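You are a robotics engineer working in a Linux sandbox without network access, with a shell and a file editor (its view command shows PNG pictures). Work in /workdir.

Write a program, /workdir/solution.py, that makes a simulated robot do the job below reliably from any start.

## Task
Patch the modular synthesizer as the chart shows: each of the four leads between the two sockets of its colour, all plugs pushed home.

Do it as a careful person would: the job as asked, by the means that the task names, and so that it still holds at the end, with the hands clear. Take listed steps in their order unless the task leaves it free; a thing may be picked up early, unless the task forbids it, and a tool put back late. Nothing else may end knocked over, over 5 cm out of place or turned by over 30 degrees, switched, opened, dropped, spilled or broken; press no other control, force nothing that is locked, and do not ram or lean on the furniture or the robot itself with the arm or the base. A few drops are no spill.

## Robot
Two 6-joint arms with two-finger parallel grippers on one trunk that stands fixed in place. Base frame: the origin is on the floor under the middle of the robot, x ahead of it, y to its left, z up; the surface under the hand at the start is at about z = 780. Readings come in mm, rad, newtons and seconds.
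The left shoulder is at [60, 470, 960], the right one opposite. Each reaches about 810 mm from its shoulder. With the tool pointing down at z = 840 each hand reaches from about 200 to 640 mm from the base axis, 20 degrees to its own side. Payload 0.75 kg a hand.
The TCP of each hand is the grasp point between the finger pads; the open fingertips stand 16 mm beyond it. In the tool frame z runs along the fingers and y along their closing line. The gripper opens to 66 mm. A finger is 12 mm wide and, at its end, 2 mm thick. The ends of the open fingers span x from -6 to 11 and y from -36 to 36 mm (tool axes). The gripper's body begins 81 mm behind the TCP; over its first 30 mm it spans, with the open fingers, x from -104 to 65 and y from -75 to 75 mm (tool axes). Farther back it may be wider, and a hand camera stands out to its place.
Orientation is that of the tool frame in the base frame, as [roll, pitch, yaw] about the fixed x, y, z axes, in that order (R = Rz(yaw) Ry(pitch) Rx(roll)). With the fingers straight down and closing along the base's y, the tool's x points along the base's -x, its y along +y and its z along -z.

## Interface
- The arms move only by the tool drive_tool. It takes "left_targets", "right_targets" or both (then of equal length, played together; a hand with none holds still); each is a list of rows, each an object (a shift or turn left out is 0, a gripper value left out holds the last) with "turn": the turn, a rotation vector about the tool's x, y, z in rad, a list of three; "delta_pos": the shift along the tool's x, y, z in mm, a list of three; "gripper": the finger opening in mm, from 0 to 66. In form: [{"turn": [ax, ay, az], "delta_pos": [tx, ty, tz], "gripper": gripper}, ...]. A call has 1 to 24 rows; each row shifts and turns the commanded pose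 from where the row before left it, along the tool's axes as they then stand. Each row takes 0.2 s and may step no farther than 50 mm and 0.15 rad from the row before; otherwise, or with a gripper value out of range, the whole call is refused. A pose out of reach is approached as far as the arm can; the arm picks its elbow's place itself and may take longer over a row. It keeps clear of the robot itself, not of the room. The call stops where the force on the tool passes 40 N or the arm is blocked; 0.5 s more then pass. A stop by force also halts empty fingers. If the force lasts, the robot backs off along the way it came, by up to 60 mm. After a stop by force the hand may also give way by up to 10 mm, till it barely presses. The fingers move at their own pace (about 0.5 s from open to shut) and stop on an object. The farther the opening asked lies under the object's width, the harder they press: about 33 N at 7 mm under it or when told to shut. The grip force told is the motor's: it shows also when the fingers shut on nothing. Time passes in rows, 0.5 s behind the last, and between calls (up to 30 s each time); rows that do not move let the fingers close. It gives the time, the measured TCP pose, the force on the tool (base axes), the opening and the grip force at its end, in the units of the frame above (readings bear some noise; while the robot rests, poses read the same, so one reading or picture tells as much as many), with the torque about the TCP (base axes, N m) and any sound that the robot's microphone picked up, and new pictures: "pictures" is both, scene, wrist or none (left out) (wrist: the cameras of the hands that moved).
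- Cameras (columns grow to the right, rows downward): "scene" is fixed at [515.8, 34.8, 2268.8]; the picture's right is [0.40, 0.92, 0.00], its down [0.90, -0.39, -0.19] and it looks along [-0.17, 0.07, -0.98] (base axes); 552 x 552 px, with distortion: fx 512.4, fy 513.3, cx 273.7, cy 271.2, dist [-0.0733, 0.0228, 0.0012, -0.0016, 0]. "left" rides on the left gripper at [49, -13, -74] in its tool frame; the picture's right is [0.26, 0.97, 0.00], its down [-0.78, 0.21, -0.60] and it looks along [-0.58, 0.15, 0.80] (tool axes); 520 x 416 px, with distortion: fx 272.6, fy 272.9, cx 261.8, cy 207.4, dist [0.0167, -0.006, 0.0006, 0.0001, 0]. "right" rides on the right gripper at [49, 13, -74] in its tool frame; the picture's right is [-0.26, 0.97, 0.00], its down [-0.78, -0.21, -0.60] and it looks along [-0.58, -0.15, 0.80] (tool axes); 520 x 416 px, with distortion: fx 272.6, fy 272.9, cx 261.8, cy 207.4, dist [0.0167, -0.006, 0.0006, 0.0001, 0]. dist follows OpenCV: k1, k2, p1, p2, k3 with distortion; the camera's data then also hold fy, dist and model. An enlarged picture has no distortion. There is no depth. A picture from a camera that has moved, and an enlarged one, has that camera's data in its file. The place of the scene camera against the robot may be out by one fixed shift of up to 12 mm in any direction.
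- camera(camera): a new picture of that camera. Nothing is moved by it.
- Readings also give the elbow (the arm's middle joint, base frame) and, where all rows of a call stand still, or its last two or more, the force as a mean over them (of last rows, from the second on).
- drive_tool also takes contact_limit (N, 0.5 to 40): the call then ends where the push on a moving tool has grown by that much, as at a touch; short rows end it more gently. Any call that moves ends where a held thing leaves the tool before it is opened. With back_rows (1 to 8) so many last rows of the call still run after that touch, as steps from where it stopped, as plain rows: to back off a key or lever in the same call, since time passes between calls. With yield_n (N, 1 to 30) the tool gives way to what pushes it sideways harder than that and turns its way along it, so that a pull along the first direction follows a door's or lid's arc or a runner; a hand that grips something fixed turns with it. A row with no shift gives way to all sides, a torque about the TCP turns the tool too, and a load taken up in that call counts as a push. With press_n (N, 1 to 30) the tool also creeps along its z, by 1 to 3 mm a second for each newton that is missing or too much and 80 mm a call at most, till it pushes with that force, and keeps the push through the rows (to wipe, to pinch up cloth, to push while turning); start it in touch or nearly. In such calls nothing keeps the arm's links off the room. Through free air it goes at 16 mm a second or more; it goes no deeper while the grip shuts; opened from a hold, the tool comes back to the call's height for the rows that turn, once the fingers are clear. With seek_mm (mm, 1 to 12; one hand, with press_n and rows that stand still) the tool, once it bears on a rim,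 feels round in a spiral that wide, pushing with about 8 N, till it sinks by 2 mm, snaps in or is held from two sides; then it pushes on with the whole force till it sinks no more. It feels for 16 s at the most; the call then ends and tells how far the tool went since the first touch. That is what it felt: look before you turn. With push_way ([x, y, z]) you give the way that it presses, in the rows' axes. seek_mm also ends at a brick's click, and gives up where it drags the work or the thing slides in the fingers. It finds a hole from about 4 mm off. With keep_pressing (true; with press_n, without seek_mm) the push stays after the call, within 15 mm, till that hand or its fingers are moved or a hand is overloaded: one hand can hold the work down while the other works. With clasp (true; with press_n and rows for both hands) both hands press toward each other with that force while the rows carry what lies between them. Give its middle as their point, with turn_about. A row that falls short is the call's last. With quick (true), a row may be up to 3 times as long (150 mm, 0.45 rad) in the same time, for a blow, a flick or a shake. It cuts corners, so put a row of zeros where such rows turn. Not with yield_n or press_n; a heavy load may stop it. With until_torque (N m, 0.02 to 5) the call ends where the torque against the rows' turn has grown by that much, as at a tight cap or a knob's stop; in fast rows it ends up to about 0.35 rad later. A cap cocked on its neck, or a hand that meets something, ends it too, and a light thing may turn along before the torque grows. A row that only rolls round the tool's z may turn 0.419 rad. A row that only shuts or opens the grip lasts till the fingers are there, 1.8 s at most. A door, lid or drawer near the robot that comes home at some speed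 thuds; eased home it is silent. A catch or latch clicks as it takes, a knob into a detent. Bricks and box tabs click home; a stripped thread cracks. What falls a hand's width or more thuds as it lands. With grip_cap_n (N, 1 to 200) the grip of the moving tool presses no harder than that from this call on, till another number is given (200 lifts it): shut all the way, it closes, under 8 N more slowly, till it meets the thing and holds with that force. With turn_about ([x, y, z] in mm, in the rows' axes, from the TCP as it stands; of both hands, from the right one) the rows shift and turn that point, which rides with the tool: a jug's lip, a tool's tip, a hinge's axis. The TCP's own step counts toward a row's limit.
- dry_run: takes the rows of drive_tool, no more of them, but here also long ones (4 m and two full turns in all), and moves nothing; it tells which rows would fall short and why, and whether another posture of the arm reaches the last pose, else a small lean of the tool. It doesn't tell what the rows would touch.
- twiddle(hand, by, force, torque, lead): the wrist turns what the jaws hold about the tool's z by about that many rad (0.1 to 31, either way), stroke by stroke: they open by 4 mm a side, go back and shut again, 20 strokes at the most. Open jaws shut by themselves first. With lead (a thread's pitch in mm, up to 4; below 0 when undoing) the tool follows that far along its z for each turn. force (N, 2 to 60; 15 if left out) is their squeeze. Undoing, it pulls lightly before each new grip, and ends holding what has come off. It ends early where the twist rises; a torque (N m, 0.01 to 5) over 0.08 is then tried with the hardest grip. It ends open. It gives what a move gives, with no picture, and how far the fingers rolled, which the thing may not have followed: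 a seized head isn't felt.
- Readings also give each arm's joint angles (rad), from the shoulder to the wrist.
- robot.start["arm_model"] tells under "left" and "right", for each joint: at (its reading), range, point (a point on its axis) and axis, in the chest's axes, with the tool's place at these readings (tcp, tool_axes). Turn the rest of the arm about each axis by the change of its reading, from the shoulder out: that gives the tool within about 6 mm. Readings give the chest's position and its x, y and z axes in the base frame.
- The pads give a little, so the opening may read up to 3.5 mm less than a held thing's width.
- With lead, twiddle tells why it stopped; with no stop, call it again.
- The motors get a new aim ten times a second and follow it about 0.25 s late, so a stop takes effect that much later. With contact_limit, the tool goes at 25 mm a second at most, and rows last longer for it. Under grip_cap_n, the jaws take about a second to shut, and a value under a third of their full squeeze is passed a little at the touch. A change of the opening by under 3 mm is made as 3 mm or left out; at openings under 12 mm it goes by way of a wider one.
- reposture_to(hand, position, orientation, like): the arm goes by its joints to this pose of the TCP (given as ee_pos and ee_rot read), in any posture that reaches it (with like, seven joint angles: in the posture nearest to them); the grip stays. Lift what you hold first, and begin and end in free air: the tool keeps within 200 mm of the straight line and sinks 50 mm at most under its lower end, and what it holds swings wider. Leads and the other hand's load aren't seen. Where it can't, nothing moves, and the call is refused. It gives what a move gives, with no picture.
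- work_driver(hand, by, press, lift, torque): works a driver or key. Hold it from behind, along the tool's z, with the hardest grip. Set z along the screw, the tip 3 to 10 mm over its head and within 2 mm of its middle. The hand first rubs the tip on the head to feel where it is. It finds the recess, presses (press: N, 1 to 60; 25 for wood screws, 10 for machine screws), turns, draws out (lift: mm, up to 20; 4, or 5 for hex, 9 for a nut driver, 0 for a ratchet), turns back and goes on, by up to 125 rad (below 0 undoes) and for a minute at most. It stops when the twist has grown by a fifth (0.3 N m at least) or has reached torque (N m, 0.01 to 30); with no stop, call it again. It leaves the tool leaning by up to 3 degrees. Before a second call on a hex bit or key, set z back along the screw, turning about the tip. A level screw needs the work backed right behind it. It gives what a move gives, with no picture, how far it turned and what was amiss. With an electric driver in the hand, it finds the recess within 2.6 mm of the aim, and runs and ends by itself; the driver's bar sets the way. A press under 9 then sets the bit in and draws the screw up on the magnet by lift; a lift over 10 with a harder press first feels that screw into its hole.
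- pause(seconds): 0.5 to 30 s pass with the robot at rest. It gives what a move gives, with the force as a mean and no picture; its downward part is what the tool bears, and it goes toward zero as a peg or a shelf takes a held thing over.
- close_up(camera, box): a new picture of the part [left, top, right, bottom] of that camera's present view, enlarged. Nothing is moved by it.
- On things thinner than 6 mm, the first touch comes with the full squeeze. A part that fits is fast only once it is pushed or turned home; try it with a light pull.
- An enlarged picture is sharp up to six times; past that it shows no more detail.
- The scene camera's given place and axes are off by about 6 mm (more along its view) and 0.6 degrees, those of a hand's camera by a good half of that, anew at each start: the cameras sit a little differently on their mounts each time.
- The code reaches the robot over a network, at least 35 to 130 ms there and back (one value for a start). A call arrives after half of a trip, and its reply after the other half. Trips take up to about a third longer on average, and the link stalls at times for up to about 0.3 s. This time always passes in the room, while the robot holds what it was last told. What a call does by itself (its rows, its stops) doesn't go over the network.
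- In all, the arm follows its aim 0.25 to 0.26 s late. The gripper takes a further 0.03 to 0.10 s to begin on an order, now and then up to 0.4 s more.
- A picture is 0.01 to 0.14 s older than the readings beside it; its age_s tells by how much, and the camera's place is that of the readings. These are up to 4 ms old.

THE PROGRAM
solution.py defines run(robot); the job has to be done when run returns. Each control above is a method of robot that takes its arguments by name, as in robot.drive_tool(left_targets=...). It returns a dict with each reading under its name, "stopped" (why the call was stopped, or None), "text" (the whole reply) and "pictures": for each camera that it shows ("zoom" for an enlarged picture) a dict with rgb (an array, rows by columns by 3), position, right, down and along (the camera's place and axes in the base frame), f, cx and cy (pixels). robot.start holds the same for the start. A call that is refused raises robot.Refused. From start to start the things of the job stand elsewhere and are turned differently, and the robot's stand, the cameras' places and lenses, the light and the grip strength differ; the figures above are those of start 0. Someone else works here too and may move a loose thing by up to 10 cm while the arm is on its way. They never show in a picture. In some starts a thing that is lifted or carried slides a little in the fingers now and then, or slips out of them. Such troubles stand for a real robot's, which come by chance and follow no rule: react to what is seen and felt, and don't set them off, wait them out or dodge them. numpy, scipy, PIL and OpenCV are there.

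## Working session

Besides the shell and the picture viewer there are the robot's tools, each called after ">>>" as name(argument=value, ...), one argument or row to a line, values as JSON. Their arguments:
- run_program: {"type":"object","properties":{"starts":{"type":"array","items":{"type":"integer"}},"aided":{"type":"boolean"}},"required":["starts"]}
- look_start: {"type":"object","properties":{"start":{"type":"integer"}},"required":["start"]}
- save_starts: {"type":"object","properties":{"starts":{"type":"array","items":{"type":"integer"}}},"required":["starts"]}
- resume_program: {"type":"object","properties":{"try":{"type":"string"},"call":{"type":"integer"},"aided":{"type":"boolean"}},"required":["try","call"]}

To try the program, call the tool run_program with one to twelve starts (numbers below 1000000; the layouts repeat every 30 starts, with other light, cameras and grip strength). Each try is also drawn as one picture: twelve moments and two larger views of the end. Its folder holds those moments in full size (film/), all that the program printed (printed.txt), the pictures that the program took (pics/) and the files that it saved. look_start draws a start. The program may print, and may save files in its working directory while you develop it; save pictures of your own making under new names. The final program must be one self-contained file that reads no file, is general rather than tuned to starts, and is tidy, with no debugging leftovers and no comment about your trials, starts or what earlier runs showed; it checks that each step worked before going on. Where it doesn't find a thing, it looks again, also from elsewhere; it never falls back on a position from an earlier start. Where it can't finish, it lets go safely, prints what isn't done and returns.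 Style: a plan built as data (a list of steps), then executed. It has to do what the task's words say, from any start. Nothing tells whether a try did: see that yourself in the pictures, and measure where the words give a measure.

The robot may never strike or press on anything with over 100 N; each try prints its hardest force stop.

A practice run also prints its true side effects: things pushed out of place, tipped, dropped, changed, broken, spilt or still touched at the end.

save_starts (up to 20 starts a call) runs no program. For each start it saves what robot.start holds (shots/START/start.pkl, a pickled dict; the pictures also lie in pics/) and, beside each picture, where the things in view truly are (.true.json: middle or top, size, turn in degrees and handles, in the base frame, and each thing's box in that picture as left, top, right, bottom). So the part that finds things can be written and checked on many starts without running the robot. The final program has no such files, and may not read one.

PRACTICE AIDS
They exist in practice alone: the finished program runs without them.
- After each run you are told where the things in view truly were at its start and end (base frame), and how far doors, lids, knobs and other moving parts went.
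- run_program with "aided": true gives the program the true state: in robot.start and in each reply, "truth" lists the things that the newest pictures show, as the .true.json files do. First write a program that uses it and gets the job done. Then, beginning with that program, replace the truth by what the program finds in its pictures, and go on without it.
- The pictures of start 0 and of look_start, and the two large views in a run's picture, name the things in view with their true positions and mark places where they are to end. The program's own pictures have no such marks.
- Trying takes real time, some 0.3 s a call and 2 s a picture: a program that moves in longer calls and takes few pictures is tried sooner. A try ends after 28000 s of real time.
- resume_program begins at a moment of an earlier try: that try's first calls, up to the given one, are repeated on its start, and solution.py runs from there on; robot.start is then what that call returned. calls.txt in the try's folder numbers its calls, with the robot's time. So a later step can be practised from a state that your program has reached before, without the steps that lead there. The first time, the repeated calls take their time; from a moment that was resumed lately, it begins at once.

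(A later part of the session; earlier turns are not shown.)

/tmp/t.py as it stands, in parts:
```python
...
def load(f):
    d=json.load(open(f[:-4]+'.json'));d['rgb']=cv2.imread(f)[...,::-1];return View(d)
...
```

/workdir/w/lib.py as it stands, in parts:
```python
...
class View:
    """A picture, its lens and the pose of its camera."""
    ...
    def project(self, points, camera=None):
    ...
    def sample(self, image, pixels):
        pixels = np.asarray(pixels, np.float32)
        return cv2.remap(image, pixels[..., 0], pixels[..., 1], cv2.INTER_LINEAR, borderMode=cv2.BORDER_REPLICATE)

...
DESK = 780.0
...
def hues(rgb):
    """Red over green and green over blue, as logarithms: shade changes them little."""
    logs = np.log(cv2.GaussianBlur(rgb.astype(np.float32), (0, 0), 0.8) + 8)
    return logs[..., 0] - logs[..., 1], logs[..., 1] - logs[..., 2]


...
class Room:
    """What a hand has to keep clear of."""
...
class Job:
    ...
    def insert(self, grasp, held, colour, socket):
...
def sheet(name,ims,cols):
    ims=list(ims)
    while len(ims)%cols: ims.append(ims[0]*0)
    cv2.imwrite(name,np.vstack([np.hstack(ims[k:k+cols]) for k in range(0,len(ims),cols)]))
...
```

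View /workdir/runs/054_start220/film.png

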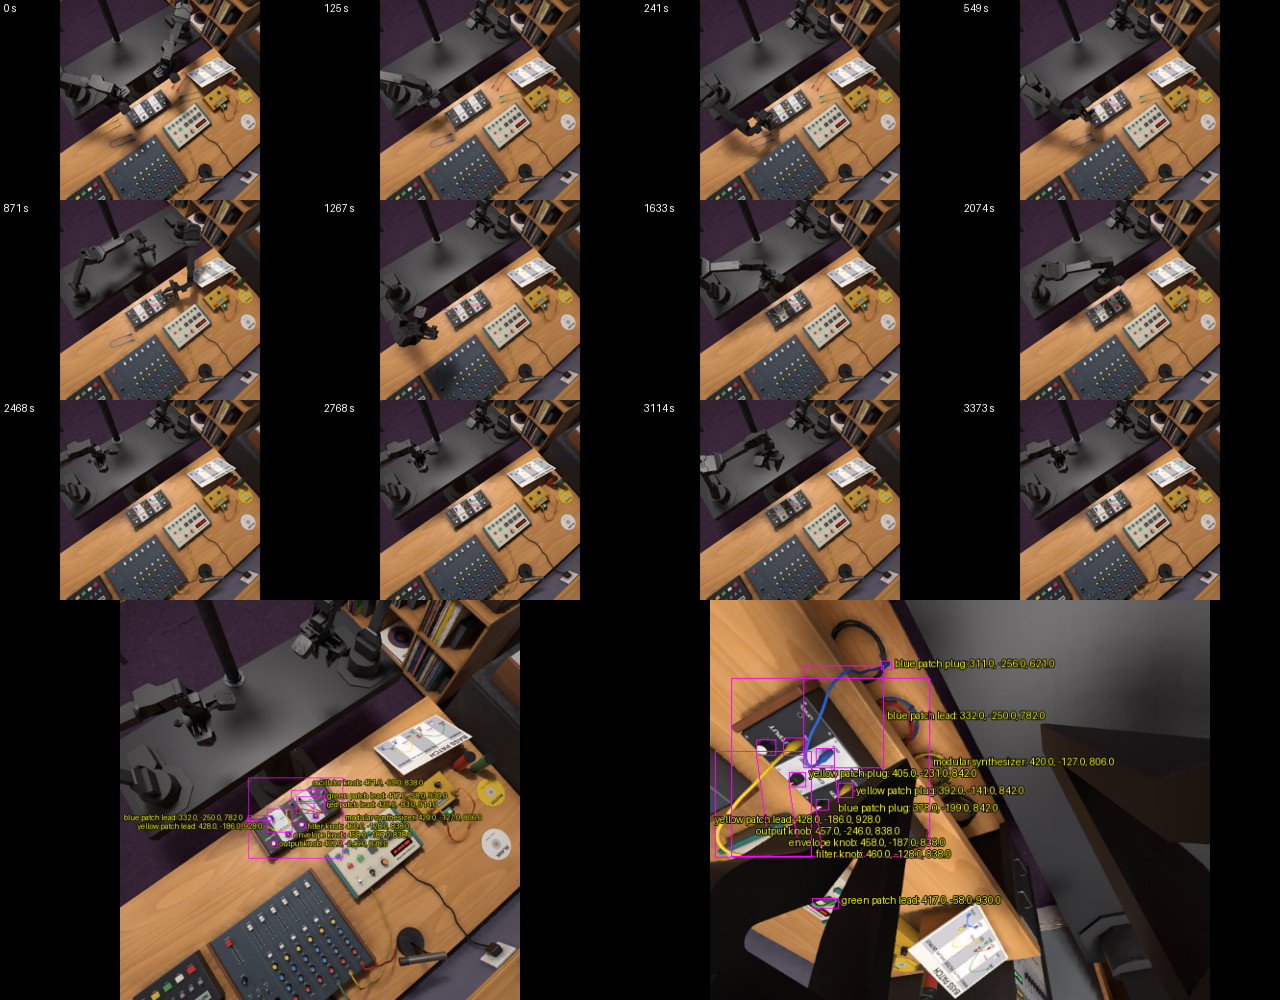

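```bash
cd /workdir; python - <<'E'
import glob,re,os,json
fs=sorted(glob.glob('runs/054_start220/pics/*_scene.png'),key=lambda f:int(os.path.basename(f).split('_')[0]))
ns=[int(os.path.basename(f).split('_')[0]) for f in fs];print(ns)
E
awk '$1>=540 && $1<=800 {printf "%s:%s:%s ", $1,$2,substr($4,1,2)}' runs/054_start220/calls.txt; cat w/mont.py
```

```text
[0, 4, 8, 12, 47, 54, 122, 212, 287, 362, 402, 476, 555, 628, 681, 724, 755, 823, 901, 939, 1024, 1116, 1201, 1286, 1326, 1403, 1488, 1565, 1650]
540:981.4:cl 541:983.2:dr 542:984.8:dr 543:991.1:dr 544:993.9:dr 545:995.0:dr 546:996.4:dr 547:999.2:dr 548:1003.4:dr 549:1003.5:cl 550:1003.5:cl 551:1004.1:cl 552:1004.2:cl 553:1006.6:dr 554:1006.7:cl 555:1006.7:cl 556:1007.3:cl 557:1007.4:cl 558:1008.8:dr 559:1009.8:dr 560:1010.5:dr 561:1011.3:dr 562:1012.1:dr 563:1013.0:dr 564:1013.8:dr 565:1014.6:dr 566:1015.4:dr 567:1016.1:dr 568:1016.9:dr 569:1017.6:dr 570:1018.4:dr 571:1019.4:dr 572:1021.0:dr 573:1022.5:dr 574:1024.1:dr 575:1028.3:dr 576:1033.8:dr 577:1035.1:dr 578:1039.9:dr 579:1040.0:cl 580:1040.1:cl 581:1040.3:cl 582:1045.7:dr 583:1045.8:ca 584:1045.9:cl 585:1046.5:cl 586:1049.9:dr 587:1050.0:cl 588:1053.2:dr 589:1053.2:cl 590:1058.7:dr 591:1059.8:dr 592:1059.9:cl 593:1065.5:dr 594:1069.6:dr 595:1069.7:cl 596:1082.0:dr 597:1084.0:dr 598:1084.1:cl 599:1084.2:cl 600:1089.1:dr 601:1089.1:cl 602:1089.2:cl 603:1093.2:dr 604:1093.3:cl 605:1093.3:cl 606:1098.4:dr 607:1098.5:cl 608:1098.5:cl 609:1116.7:dr 610:1116.8:cl 611:1120.6:dr 612:1120.7:cl 613:1124.7:dr 614:1124.8:cl 615:1130.2:dr 616:1132.2:dr 617:1132.2:cl 618:1137.7:dr 619:1142.7:dr 620:1142.7:cl 621:1175.0:dr 622:1176.2:dr 623:1177.3:dr 624:1178.5:dr 625:1179.5:dr 626:1181.3:dr 627:1182.8:dr 628:1190.6:dr 629:1192.4:dr 630:1194.0:dr 631:1195.7:dr 632:1201.1:dr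 633:1203.3:dr 634:1203.3:ca 635:1203.4:cl 636:1204.0:cl 637:1207.4:dr 638:1207.5:cl 639:1210.7:dr 640:1210.8:cl 641:1216.2:dr 642:1217.4:dr 643:1217.5:cl 644:1223.0:dr 645:1227.1:dr 646:1227.2:cl 647:1239.9:dr 648:1241.8:dr 649:1241.9:cl 650:1242.0:cl 651:1251.6:cl 652:1255.4:dr 653:1255.4:cl 654:1259.5:dr 655:1259.5:cl 656:1265.2:dr 657:1267.1:dr 658:1267.2:cl 659:1272.7:dr 660:1277.7:dr 661:1277.7:cl 662:1290.9:dr 663:1296.2:dr 664:1297.0:dr 665:1298.2:dr 666:1299.4:dr 667:1300.2:dr 668:1300.9:dr 669:1301.7:dr 670:1303.5:dr 671:1305.0:dr 672:1306.6:dr 673:1308.2:dr 674:1309.8:dr 675:1314.0:dr 676:1314.1:ca 677:1314.1:cl 678:1314.8:cl 679:1318.2:dr 680:1318.2:cl 681:1321.4:dr 682:1321.5:cl 683:1327.0:dr 684:1328.2:dr 685:1328.3:cl 686:1333.7:dr 687:1337.9:dr 688:1338.0:cl 689:1350.3:dr 690:1352.3:dr 691:1352.4:cl 692:1352.5:cl 693:1361.9:cl 694:1365.7:dr 695:1365.8:cl 696:1369.8:dr 697:1369.8:cl 698:1375.3:dr 699:1377.3:dr 700:1377.3:cl 701:1382.9:dr 702:1387.9:dr 703:1387.9:cl 704:1395.5:dr 705:1397.7:dr 706:1397.7:ca 707:1397.8:cl 708:1398.4:cl 709:1401.8:dr 710:1401.9:cl 711:1405.1:dr 712:1405.2:cl 713:1410.6:dr 714:1411.8:dr 715:1411.8:cl 716:1417.4:dr 717:1421.5:dr 718:1421.6:cl 719:1434.1:dr 720:1436.1:dr 721:1436.2:cl 722:1436.3:cl 723:1436.3:cl 724:1441.8:dr 725:1442.6:dr 726:1442.6:cl 727:1448.1:dr 728:1449.4:dr 729:1449.5:cl 730:1455.1:dr 731:1455.1:cl 732:1458.4:dr 733:1458.4:cl 734:1458.5:cl 735:1462.9:dr 736:1463.0:cl 737:1463.0:cl 738:1467.9:dr 739:1468.0:cl 740:1468.1:cl 741:1473.9:dr 742:1474.0:cl 743:1474.0:cl 744:1478.3:dr 745:1478.3:cl 746:1482.6:dr 747:1482.6:cl 748:1486.7:dr 749:1486.7:cl 750:1489.2:dr 751:1491.3:dr 752:1491.4:cl 753:1495.2:dr 754:1495.3:cl 755:1498.7:dr 756:1498.8:cl 757:1502.0:dr 758:1502.0:cl 759:1514.8:dr 760:1514.8:cl 761:1518.7:dr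 762:1518.7:cl 763:1522.7:dr 764:1522.8:cl 765:1528.2:dr 766:1530.2:dr 767:1530.3:cl 768:1535.7:dr 769:1540.7:dr 770:1540.8:cl 771:1548.3:dr 772:1550.5:dr 773:1550.6:ca 774:1550.6:cl 775:1551.3:cl 776:1554.7:dr 777:1555.0:cl 778:1558.2:dr 779:1558.2:cl 780:1563.7:dr 781:1564.8:dr 782:1564.9:cl 783:1570.4:dr 784:1574.5:dr 785:1574.6:cl 786:1587.6:dr 787:1589.6:dr 788:1589.7:cl 789:1589.8:cl 790:1589.9:cl 791:1595.3:dr 792:1596.1:dr 793:1596.2:cl 794:1601.6:dr 795:1603.0:dr 796:1603.0:cl 797:1608.6:dr 798:1610.0:dr 799:1610.1:cl 800:1610.1:cl import cv2,numpy as np,sys
# usage: mont.py out cols scale files...
out,cols,sc=sys.argv[1],int(sys.argv[2]),float(sys.argv[3])
fs=sys.argv[4:]
ims=[]
for f in fs:
    i=cv2.imread(f)
    i=cv2.resize(i,None,fx=sc,fy=sc,interpolation=cv2.INTER_AREA if sc<1 else cv2.INTER_CUBIC)
    cv2.putText(i,f.split('/')[-1][:-4],(3,14),0,0.45,(0,255,255),1)
    ims.append(i)
H=max(i.shape[0] for i in ims);W=max(i.shape[1] for i in ims)
ims=[cv2.copyMakeBorder(i,0,H-i.shape[0],0,W-i.shape[1],0) for i in ims]
while len(ims)%cols: ims.append(ims[0]*0)
cv2.imwrite(out,np.vstack([np.hstack(ims[k:k+cols]) for k in range(0,len(ims),cols)]))
```

```bash
cd /workdir; P=runs/054_start220/pics; python w/mont.py /tmp/m.png 4 0.72 $P/557_zoom.png $P/630_zoom.png $P/683_zoom.png $P/726_zoom.png $P/757_zoom.png $P/629_zoom.png $P/682_zoom.png $P/725_zoom.png; ls $P | grep -v json | awk -F_ '$1>=628 && $1<=760' | tr '\n' ' '
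```

```text
628_scene.png 629_zoom.png 630_zoom.png 632_zoom.png 634_zoom.png 637_zoom.png 640_zoom.png 643_zoom.png 644_zoom.png 646_zoom.png 647_zoom.png 649_zoom.png 650_zoom.png 652_zoom.png 653_zoom.png 656_zoom.png 658_zoom.png 660_zoom.png 663_zoom.png 666_zoom.png 681_scene.png 682_zoom.png 683_zoom.png 685_zoom.png 687_zoom.png 690_zoom.png 693_zoom.png 696_zoom.png 697_zoom.png 698_zoom.png 700_zoom.png 702_zoom.png 706_zoom.png 709_zoom.png 724_scene.png 725_zoom.png 726_zoom.png 728_zoom.png 730_zoom.png 733_zoom.png 736_zoom.png 739_zoom.png 740_zoom.png 741_zoom.png 743_zoom.png 745_zoom.png 748_zoom.png 752_zoom.png 755_scene.png 756_zoom.png 757_zoom.png 759_zoom.png 
```

View /tmp/m.png

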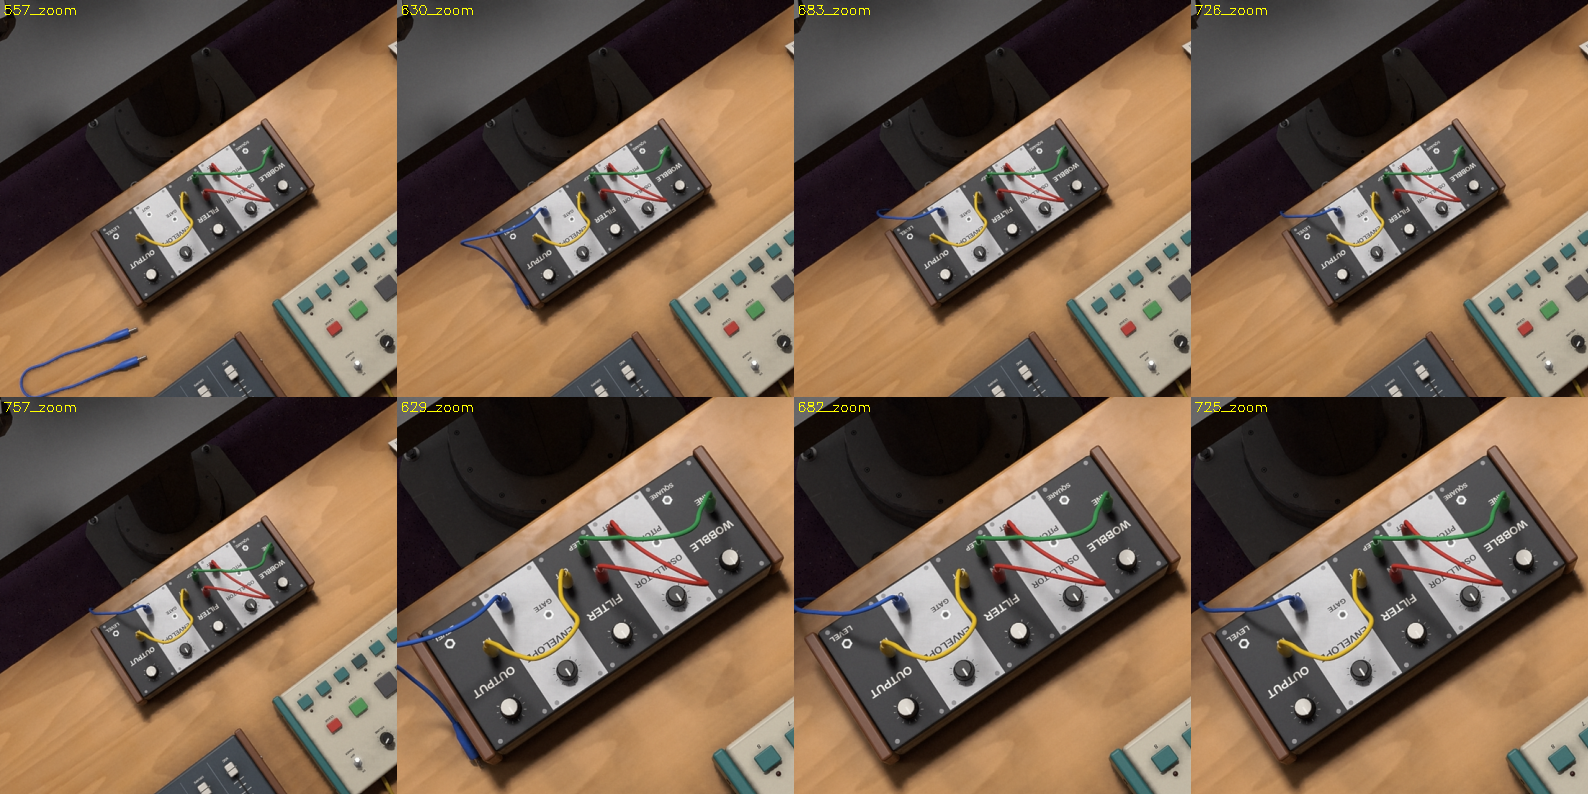

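```bash
cd /workdir; cat w/gear.py; cat w/res.py; ls shots | tr '\n' ' '; ls shots/$(ls shots | head -1); sed -n 1,60p w/dev3.py
```

```text
import sys;sys.path.insert(0,'/workdir/w')
from lib import *
import glob,json
ims=[]
for a in sys.argv[1:]:
    run,k=a.split(':');js=sorted(glob.glob('/workdir/runs/'+run+'/job*.pkl'))[int(k)]
    job=pickle.load(open(js,'rb'));R=job.room;n=int(js[-8:-4])
    fs=sorted(glob.glob('/workdir/runs/'+run+'/pics/*scene.png'),key=lambda f:int(f.split('/')[-1].split('_')[0]))
    f=[f for f in fs if int(f.split('/')[-1].split('_')[0])<n+20][-1]
    v=copy.copy(job.scene.lens);v.rgb=cv2.imread(f)[...,::-1].copy();v.pose=job.scene.pose
    x,y=np.meshgrid(np.arange(800,160,-1.6),np.arange(720,-720,-1.6),indexing='ij')
    P=np.stack([x,y,0*x+780],-1)
    im=v.sample(v.rgb,v.project(P))[...,::-1].copy()
    g=(R.lookup(R.from_gear,P)<0).astype(np.uint8)
    c,_=cv2.findContours(g,cv2.RETR_LIST,cv2.CHAIN_APPROX_NONE);cv2.drawContours(im,c,-1,(255,0,255),1);cv2.putText(im,run,(3,390),0,.5,(0,255,255));ims.append(im)
sheet('/tmp/g.png',ims,2)
import sys;sys.path.insert(0,'/workdir/w')
from lib import *
import glob
COL={'filter in':'red','oscillator out':'red','filter sweep':'green','wobble sine':'green','filter out':'yellow','output in':'yellow','envelope out':'blue','output level':'blue'}
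def revive(robot,path,filled=None):
    robot=Counting(robot);job=pickle.load(open(sorted(glob.glob(path))[0],'rb'));job=job[0] if isinstance(job,tuple) else job
    job.refused=robot.Refused;job.scene.robot=robot;r=robot.pause(seconds=.5)
    for h in job.hands: h.parked=h.parking(job.scene.pose[:3,3]);h.robot=h.camera.robot=robot;h.read(r);h.take_bearings()
    if filled is not None: job.room.filled={s:COL[s] for s in filled};job.heights={s:0 for s in filled}
    job.attempts=Counter();job.planner.laid=[];job.planner.picked=[];job.chart.match=getattr(job.chart,'match',0.6);hooks(job);return job
0 1 10 100 101 102 103 104 105 106 107 108 109 11 12 120 121 122 123 124 125 126 127 128 129 13 130 131 132 133 134 135 136 137 138 139 14 15 150 151 152 153 154 155 156 157 158 159 16 160 161 162 163 164 165 166 167 168 169 17 18 180 181 19 2 3 30 31 32 33 34 36 37 38 4 40 41 42 43 44 45 46 47 48 49 5 6 60 61 62 63 64 65 66 67 68 69 7 70 71 72 73 74 75 76 77 78 79 8 9 90 91 92 93 94 95 96 97 98 99 pics
start.pkl

import pickle,sys
np.set_printoptions(precision=2,suppress=True,linewidth=200)
LOG=open('log.txt','w')
def log(*a): print(*a,file=LOG,flush=True)
rad=np.radians
DOWN=axes([0,0,-1],[-1,0,0])
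Hand.__getstate__=Camera.__getstate__=lambda s:{k:v for k,v in s.__dict__.items() if k!='robot'}
def calib(s,P,vs,reach=20):
    g=vs[0].pose;n=P.locate(vs,reach);d=gap(g,vs[0].pose)
    log(' calib',s.side,n,d[:3],np.degrees(d[3:]))
    if n: s.learn(vs[0].pose)
    return n
def lean(az,tilt,sign):
    z=heading(az)*np.sin(tilt)-UP*np.cos(tilt)
    return axes(z,sign*(heading(az)*np.cos(tilt)+UP*np.sin(tilt)))
def at(R,p,point=(0,0,12)): return pose(R,np.array(p,float)-R@np.array(point,float))
def draw(view,plug,size=240,mm=80):
    off=getattr(view,'offset',0)
    pts,out,pl,w=outline(plug.middle+off,plug.way,view.pose[:3,3],1.25)
    c=view.project(plug.middle+off);sc=view.focal[0]/place(inverse(view.pose),plug.middle)[2];k=size/(mm*sc)
    M=np.array([[k,0,size/2-k*c[0]],[0,k,size/2-k*c[1]]]);im=cv2.warpAffine(view.rgb[...,::-1],M,(size,size),flags=cv2.INTER_CUBIC)
    f=lambda p:tuple(int(round(x)) for x in (view.project(p)-c)*k+size/2)
    hid=hidden(view,pts+.5*out)
    for p,o,ww,h in zip(pts,out,w,hid):
        if ww>0: cv2.line(im,f(p),f(p+o*.7),(255,0,255) if h else (255,255,0),1)
    cv2.circle(im,f(plug.at(0)+off),2,(255,255,255),1)
    return im
def sheet(name,ims,cols):
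    ims=list(ims)
    while len(ims)%cols: ims.append(ims[0]*0)
    cv2.imwrite(name,np.vstack([np.hstack(ims[k:k+cols]) for k in range(0,len(ims),cols)]))
def draw_cord(view,pts,size=400):
    px=view.project(pts);c=(px.min(0)+px.max(0))/2;k=size/max(np.ptp(px,axis=0).max()*1.35,120)
    im=cv2.warpAffine(view.rgb[...,::-1],np.array([[k,0,size/2-k*c[0]],[0,k,size/2-k*c[1]]]),(size,size),flags=cv2.INTER_CUBIC)
    for p in (px-c)*k+size/2: cv2.circle(im,(int(p[0]),int(p[1])),1,(255,255,255),-1)
    return im
```

```bash
cd /workdir; P=runs/054_start220/pics; python w/mont.py /tmp/m.png 4 0.75 $P/685_zoom.png $P/687_zoom.png $P/690_zoom.png $P/693_zoom.png $P/700_zoom.png $P/702_zoom.png $P/706_zoom.png $P/709_zoom.png
```

```text
(no output)
```

View /tmp/m.png

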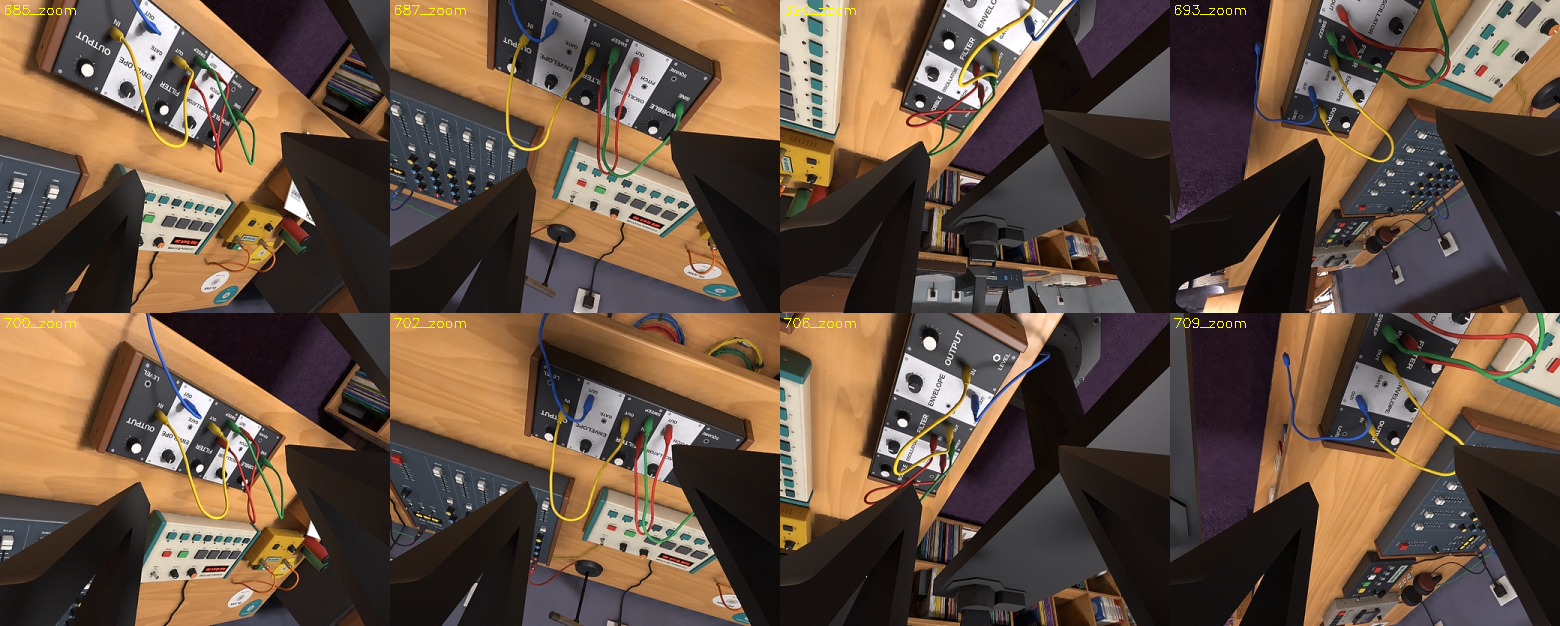

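```bash
cd /tmp; cat > /workdir/w/edge.py <<'E'
import sys;sys.path.insert(0,'/workdir/w')
from lib import *
import glob,json,os
from scipy.stats import siegelslopes
R=Room(None,None);ims=[];out={}
src=[(int(d.split('/')[-2]),d) for d in glob.glob('/workdir/shots/[0-9]*/start.pkl')]
views={s:View(pickle.load(open(d,'rb'))['pictures']['scene']) for s,d in src}
for d in glob.glob('/workdir/runs/0[45][479]_start*'):
    f=sorted(glob.glob(d+'/pics/*_scene.png'),key=lambda f:int(os.path.basename(f).split('_')[0]))
    s=int(d.split('start')[1]);v=views.get(s)
    for k,g in enumerate((f[1],f[-1])):
        j=json.load(open(g[:-3]+'json'));j['rgb']=cv2.imread(g)[...,::-1];views[s+3000*(k+1)]=View(j)
for s,view in sorted(views.items(),key=lambda a:(a[0]%30,a[0])):
    a, b = hues(view.rgb)
    brown, glare = (b - a > -0.1) & (b - 1.5 * a < 0.22), view.rgb[..., 0] > 251
    wood = brown & (glare | (a > 0.43 * np.median(a[brown & (a > 0.2) & (view.rgb[..., 0] > 100)])))
    x, y = np.meshgrid(R.XS, R.YS)
    bare = view.sample(wood.astype(np.float32), view.project(np.stack([x, y, np.full(x.shape, DESK)], -1))) > 0.5
    kernel = cv2.getStructuringElement(cv2.MORPH_ELLIPSE, (5, 5))
    open_desk = cv2.morphologyEx(bare.astype(np.uint8), cv2.MORPH_OPEN, kernel, iterations=2)
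    rows=abs(R.YS)<450;xs=R.XS[open_desk[rows].argmax(1)];ys=R.YS[rows]
    sl,ic=siegelslopes(xs,ys)
    best=max(((np.sum(abs(xs-a*ys-b)<5),a,b) for a in np.arange(-.3,.3,.01) for b in np.arange(150,450,2.)))
    if s>=3000: out.setdefault(s%30,[]).append((s,int(ic),round(sl,2),'|',int(best[2]),round(best[1],2),int(best[0])))
    if 3000<=s<6000 and len(out[s%30])==1:
        x,y=np.meshgrid(np.arange(620,100,-4.),np.arange(620,-620,-4.),indexing='ij')
        im=view.sample(view.rgb,view.project(np.stack([x,y,0*x+780],-1)))[...,::-1].copy()
        im[abs(x-sl*y-ic)<2]=(255,0,255);im[abs(x-best[1]*y-best[2])<2]=(0,255,0);cv2.putText(im,str(s%3000),(3,12),0,.4,(0,255,255));ims.append(im)
for k,v in out.items(): print(k,*[' '.join(map(str,a))+' ;' for a in v[:4]])
sheet('/tmp/g.png',ims,5)
E
python /workdir/w/edge.py
```

```text
0 3210 200 0.0 | 204 0.0 98 ; 6210 200 -0.0 | 196 0.0 166 ;
1 3211 253 -0.01 | 254 -0.01 151 ; 6211 253 -0.01 | 254 -0.01 159 ;
2 3122 268 -0.03 | 268 -0.03 144 ; 3212 268 -0.0 | 264 0.0 151 ; 6122 268 -0.03 | 268 -0.03 141 ; 6212 264 -0.0 | 262 -0.01 147 ;
3 3213 352 0.0 | 356 0.0 164 ; 6213 352 0.0 | 356 0.0 175 ;
4 3034 140 0.0 | 150 -0.03 64 ; 3214 204 -0.0 | 200 0.0 164 ; 6034 140 -0.0 | 150 -0.03 71 ; 6214 204 0.0 | 200 0.0 185 ;
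5 3155 336 0.0 | 336 0.01 225 ; 3215 360 -0.0 | 356 0.0 183 ; 6155 336 0.0 | 336 0.01 225 ; 6215 360 -0.0 | 356 0.0 160 ;
6 3216 308 0.0 | 304 0.0 177 ; 6216 308 -0.0 | 304 0.0 182 ;
7 3037 212 -0.0 | 212 0.0 179 ; 3217 204 0.0 | 204 0.0 191 ; 6037 212 0.0 | 208 0.0 208 ; 6217 204 0.0 | 208 0.0 191 ;
8 3038 372 0.0 | 372 -0.01 178 ; 3068 340 0.0 | 340 -0.01 196 ; 3218 356 0.0 | 356 0.0 208 ; 6038 372 0.0 | 372 0.0 187 ;
9 3069 217 -0.02 | 218 -0.02 165 ; 3159 168 0.0 | 168 0.01 225 ; 3219 176 0.0 | 176 0.0 223 ; 6069 217 -0.02 | 216 -0.02 172 ;
10 3220 312 -0.0 | 312 0.01 119 ; 6220 312 -0.0 | 312 0.01 142 ;
11 3221 292 0.0 | 296 0.0 170 ; 6221 292 0.0 | 296 0.0 176 ;
17 3077 348 0.0 | 348 0.0 191 ; 3137 362 -0.01 | 360 -0.01 196 ; 6077 348 0.0 | 348 0.0 166 ; 6137 362 -0.01 | 360 -0.01 191 ;
18 3078 300 0.0 | 300 0.0 161 ; 6078 306 -0.01 | 300 0.0 131 ;
19 3109 296 -0.0 | 296 0.0 141 ; 6109 296 0.0 | 296 0.0 181 ;
20 3020 296 0.0 | 296 0.0 141 ; 6020 296 0.0 | 296 0.0 179 ;
21 3021 308 0.0 | 308 0.0 150 ; 6021 308 0.0 | 312 0.0 143 ;
22 3022 216 0.02 | 208 0.0 130 ; 6022 210 0.01 | 208 0.0 146 ;
23 3023 300 0.0 | 300 0.0 151 ; 6023 300 0.0 | 300 0.0 204 ;
24 3024 256 0.0 | 252 0.0 152 ; 6024 256 0.0 | 252 0.0 162 ;
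25 3025 264 -0.0 | 260 0.0 170 ; 6025 264 0.0 | 260 0.0 202 ;
26 3026 368 0.0 | 368 0.0 225 ; 6026 368 -0.0 | 368 0.0 216 ;
27 3027 352 0.0 | 352 0.0 144 ; 6027 352 -0.0 | 352 0.01 166 ;
28 3028 252 0.0 | 248 0.0 142 ; 6028 252 0.0 | 248 0.0 187 ;
29 3029 200 0.0 | 200 0.0 186 ; 6029 200 -0.0 | 200 0.0 201 ;
```

View /tmp/g.png

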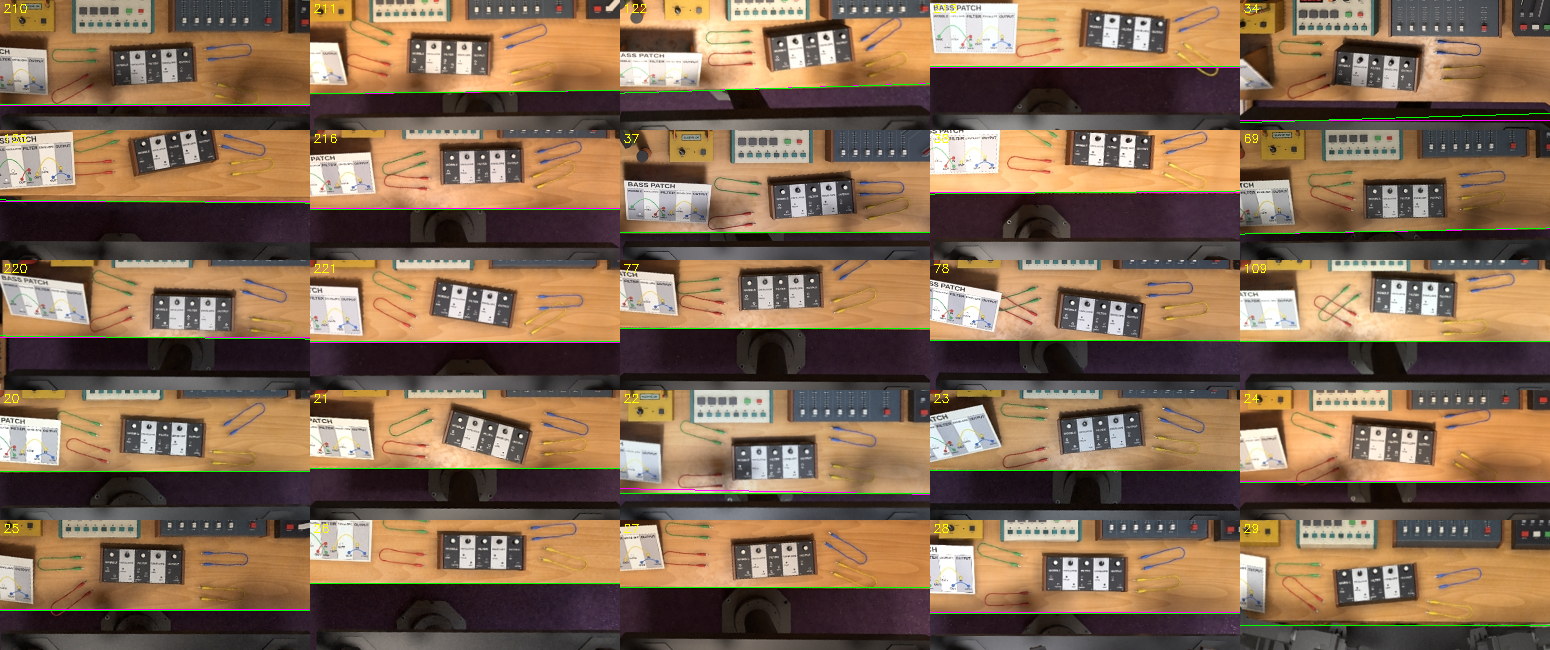

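```bash
cd /workdir; ls; ls src; wc -l src/*; cmp solution.py w/tidy_054.py && echo same; ls runs | tail -20
```

```text
pics
runs
shots
solution.py
src
start0
w
a_geom.py
b_panel.py
c_hand.py
d_plug.py
e_room.py
f_plan.py
g_job.py
   201 src/a_geom.py
   138 src/b_panel.py
   287 src/c_hand.py
   244 src/d_plug.py
   158 src/e_room.py
   411 src/f_plan.py
   619 src/g_job.py
  2058 total
same
051_start24
051_start25
051_start26
052_start24
052_start25
053_start24
053_start25
053_start26
054_start210
054_start211
054_start212
054_start213
054_start214
054_start215
054_start216
054_start217
054_start218
054_start219
054_start220
054_start221
```

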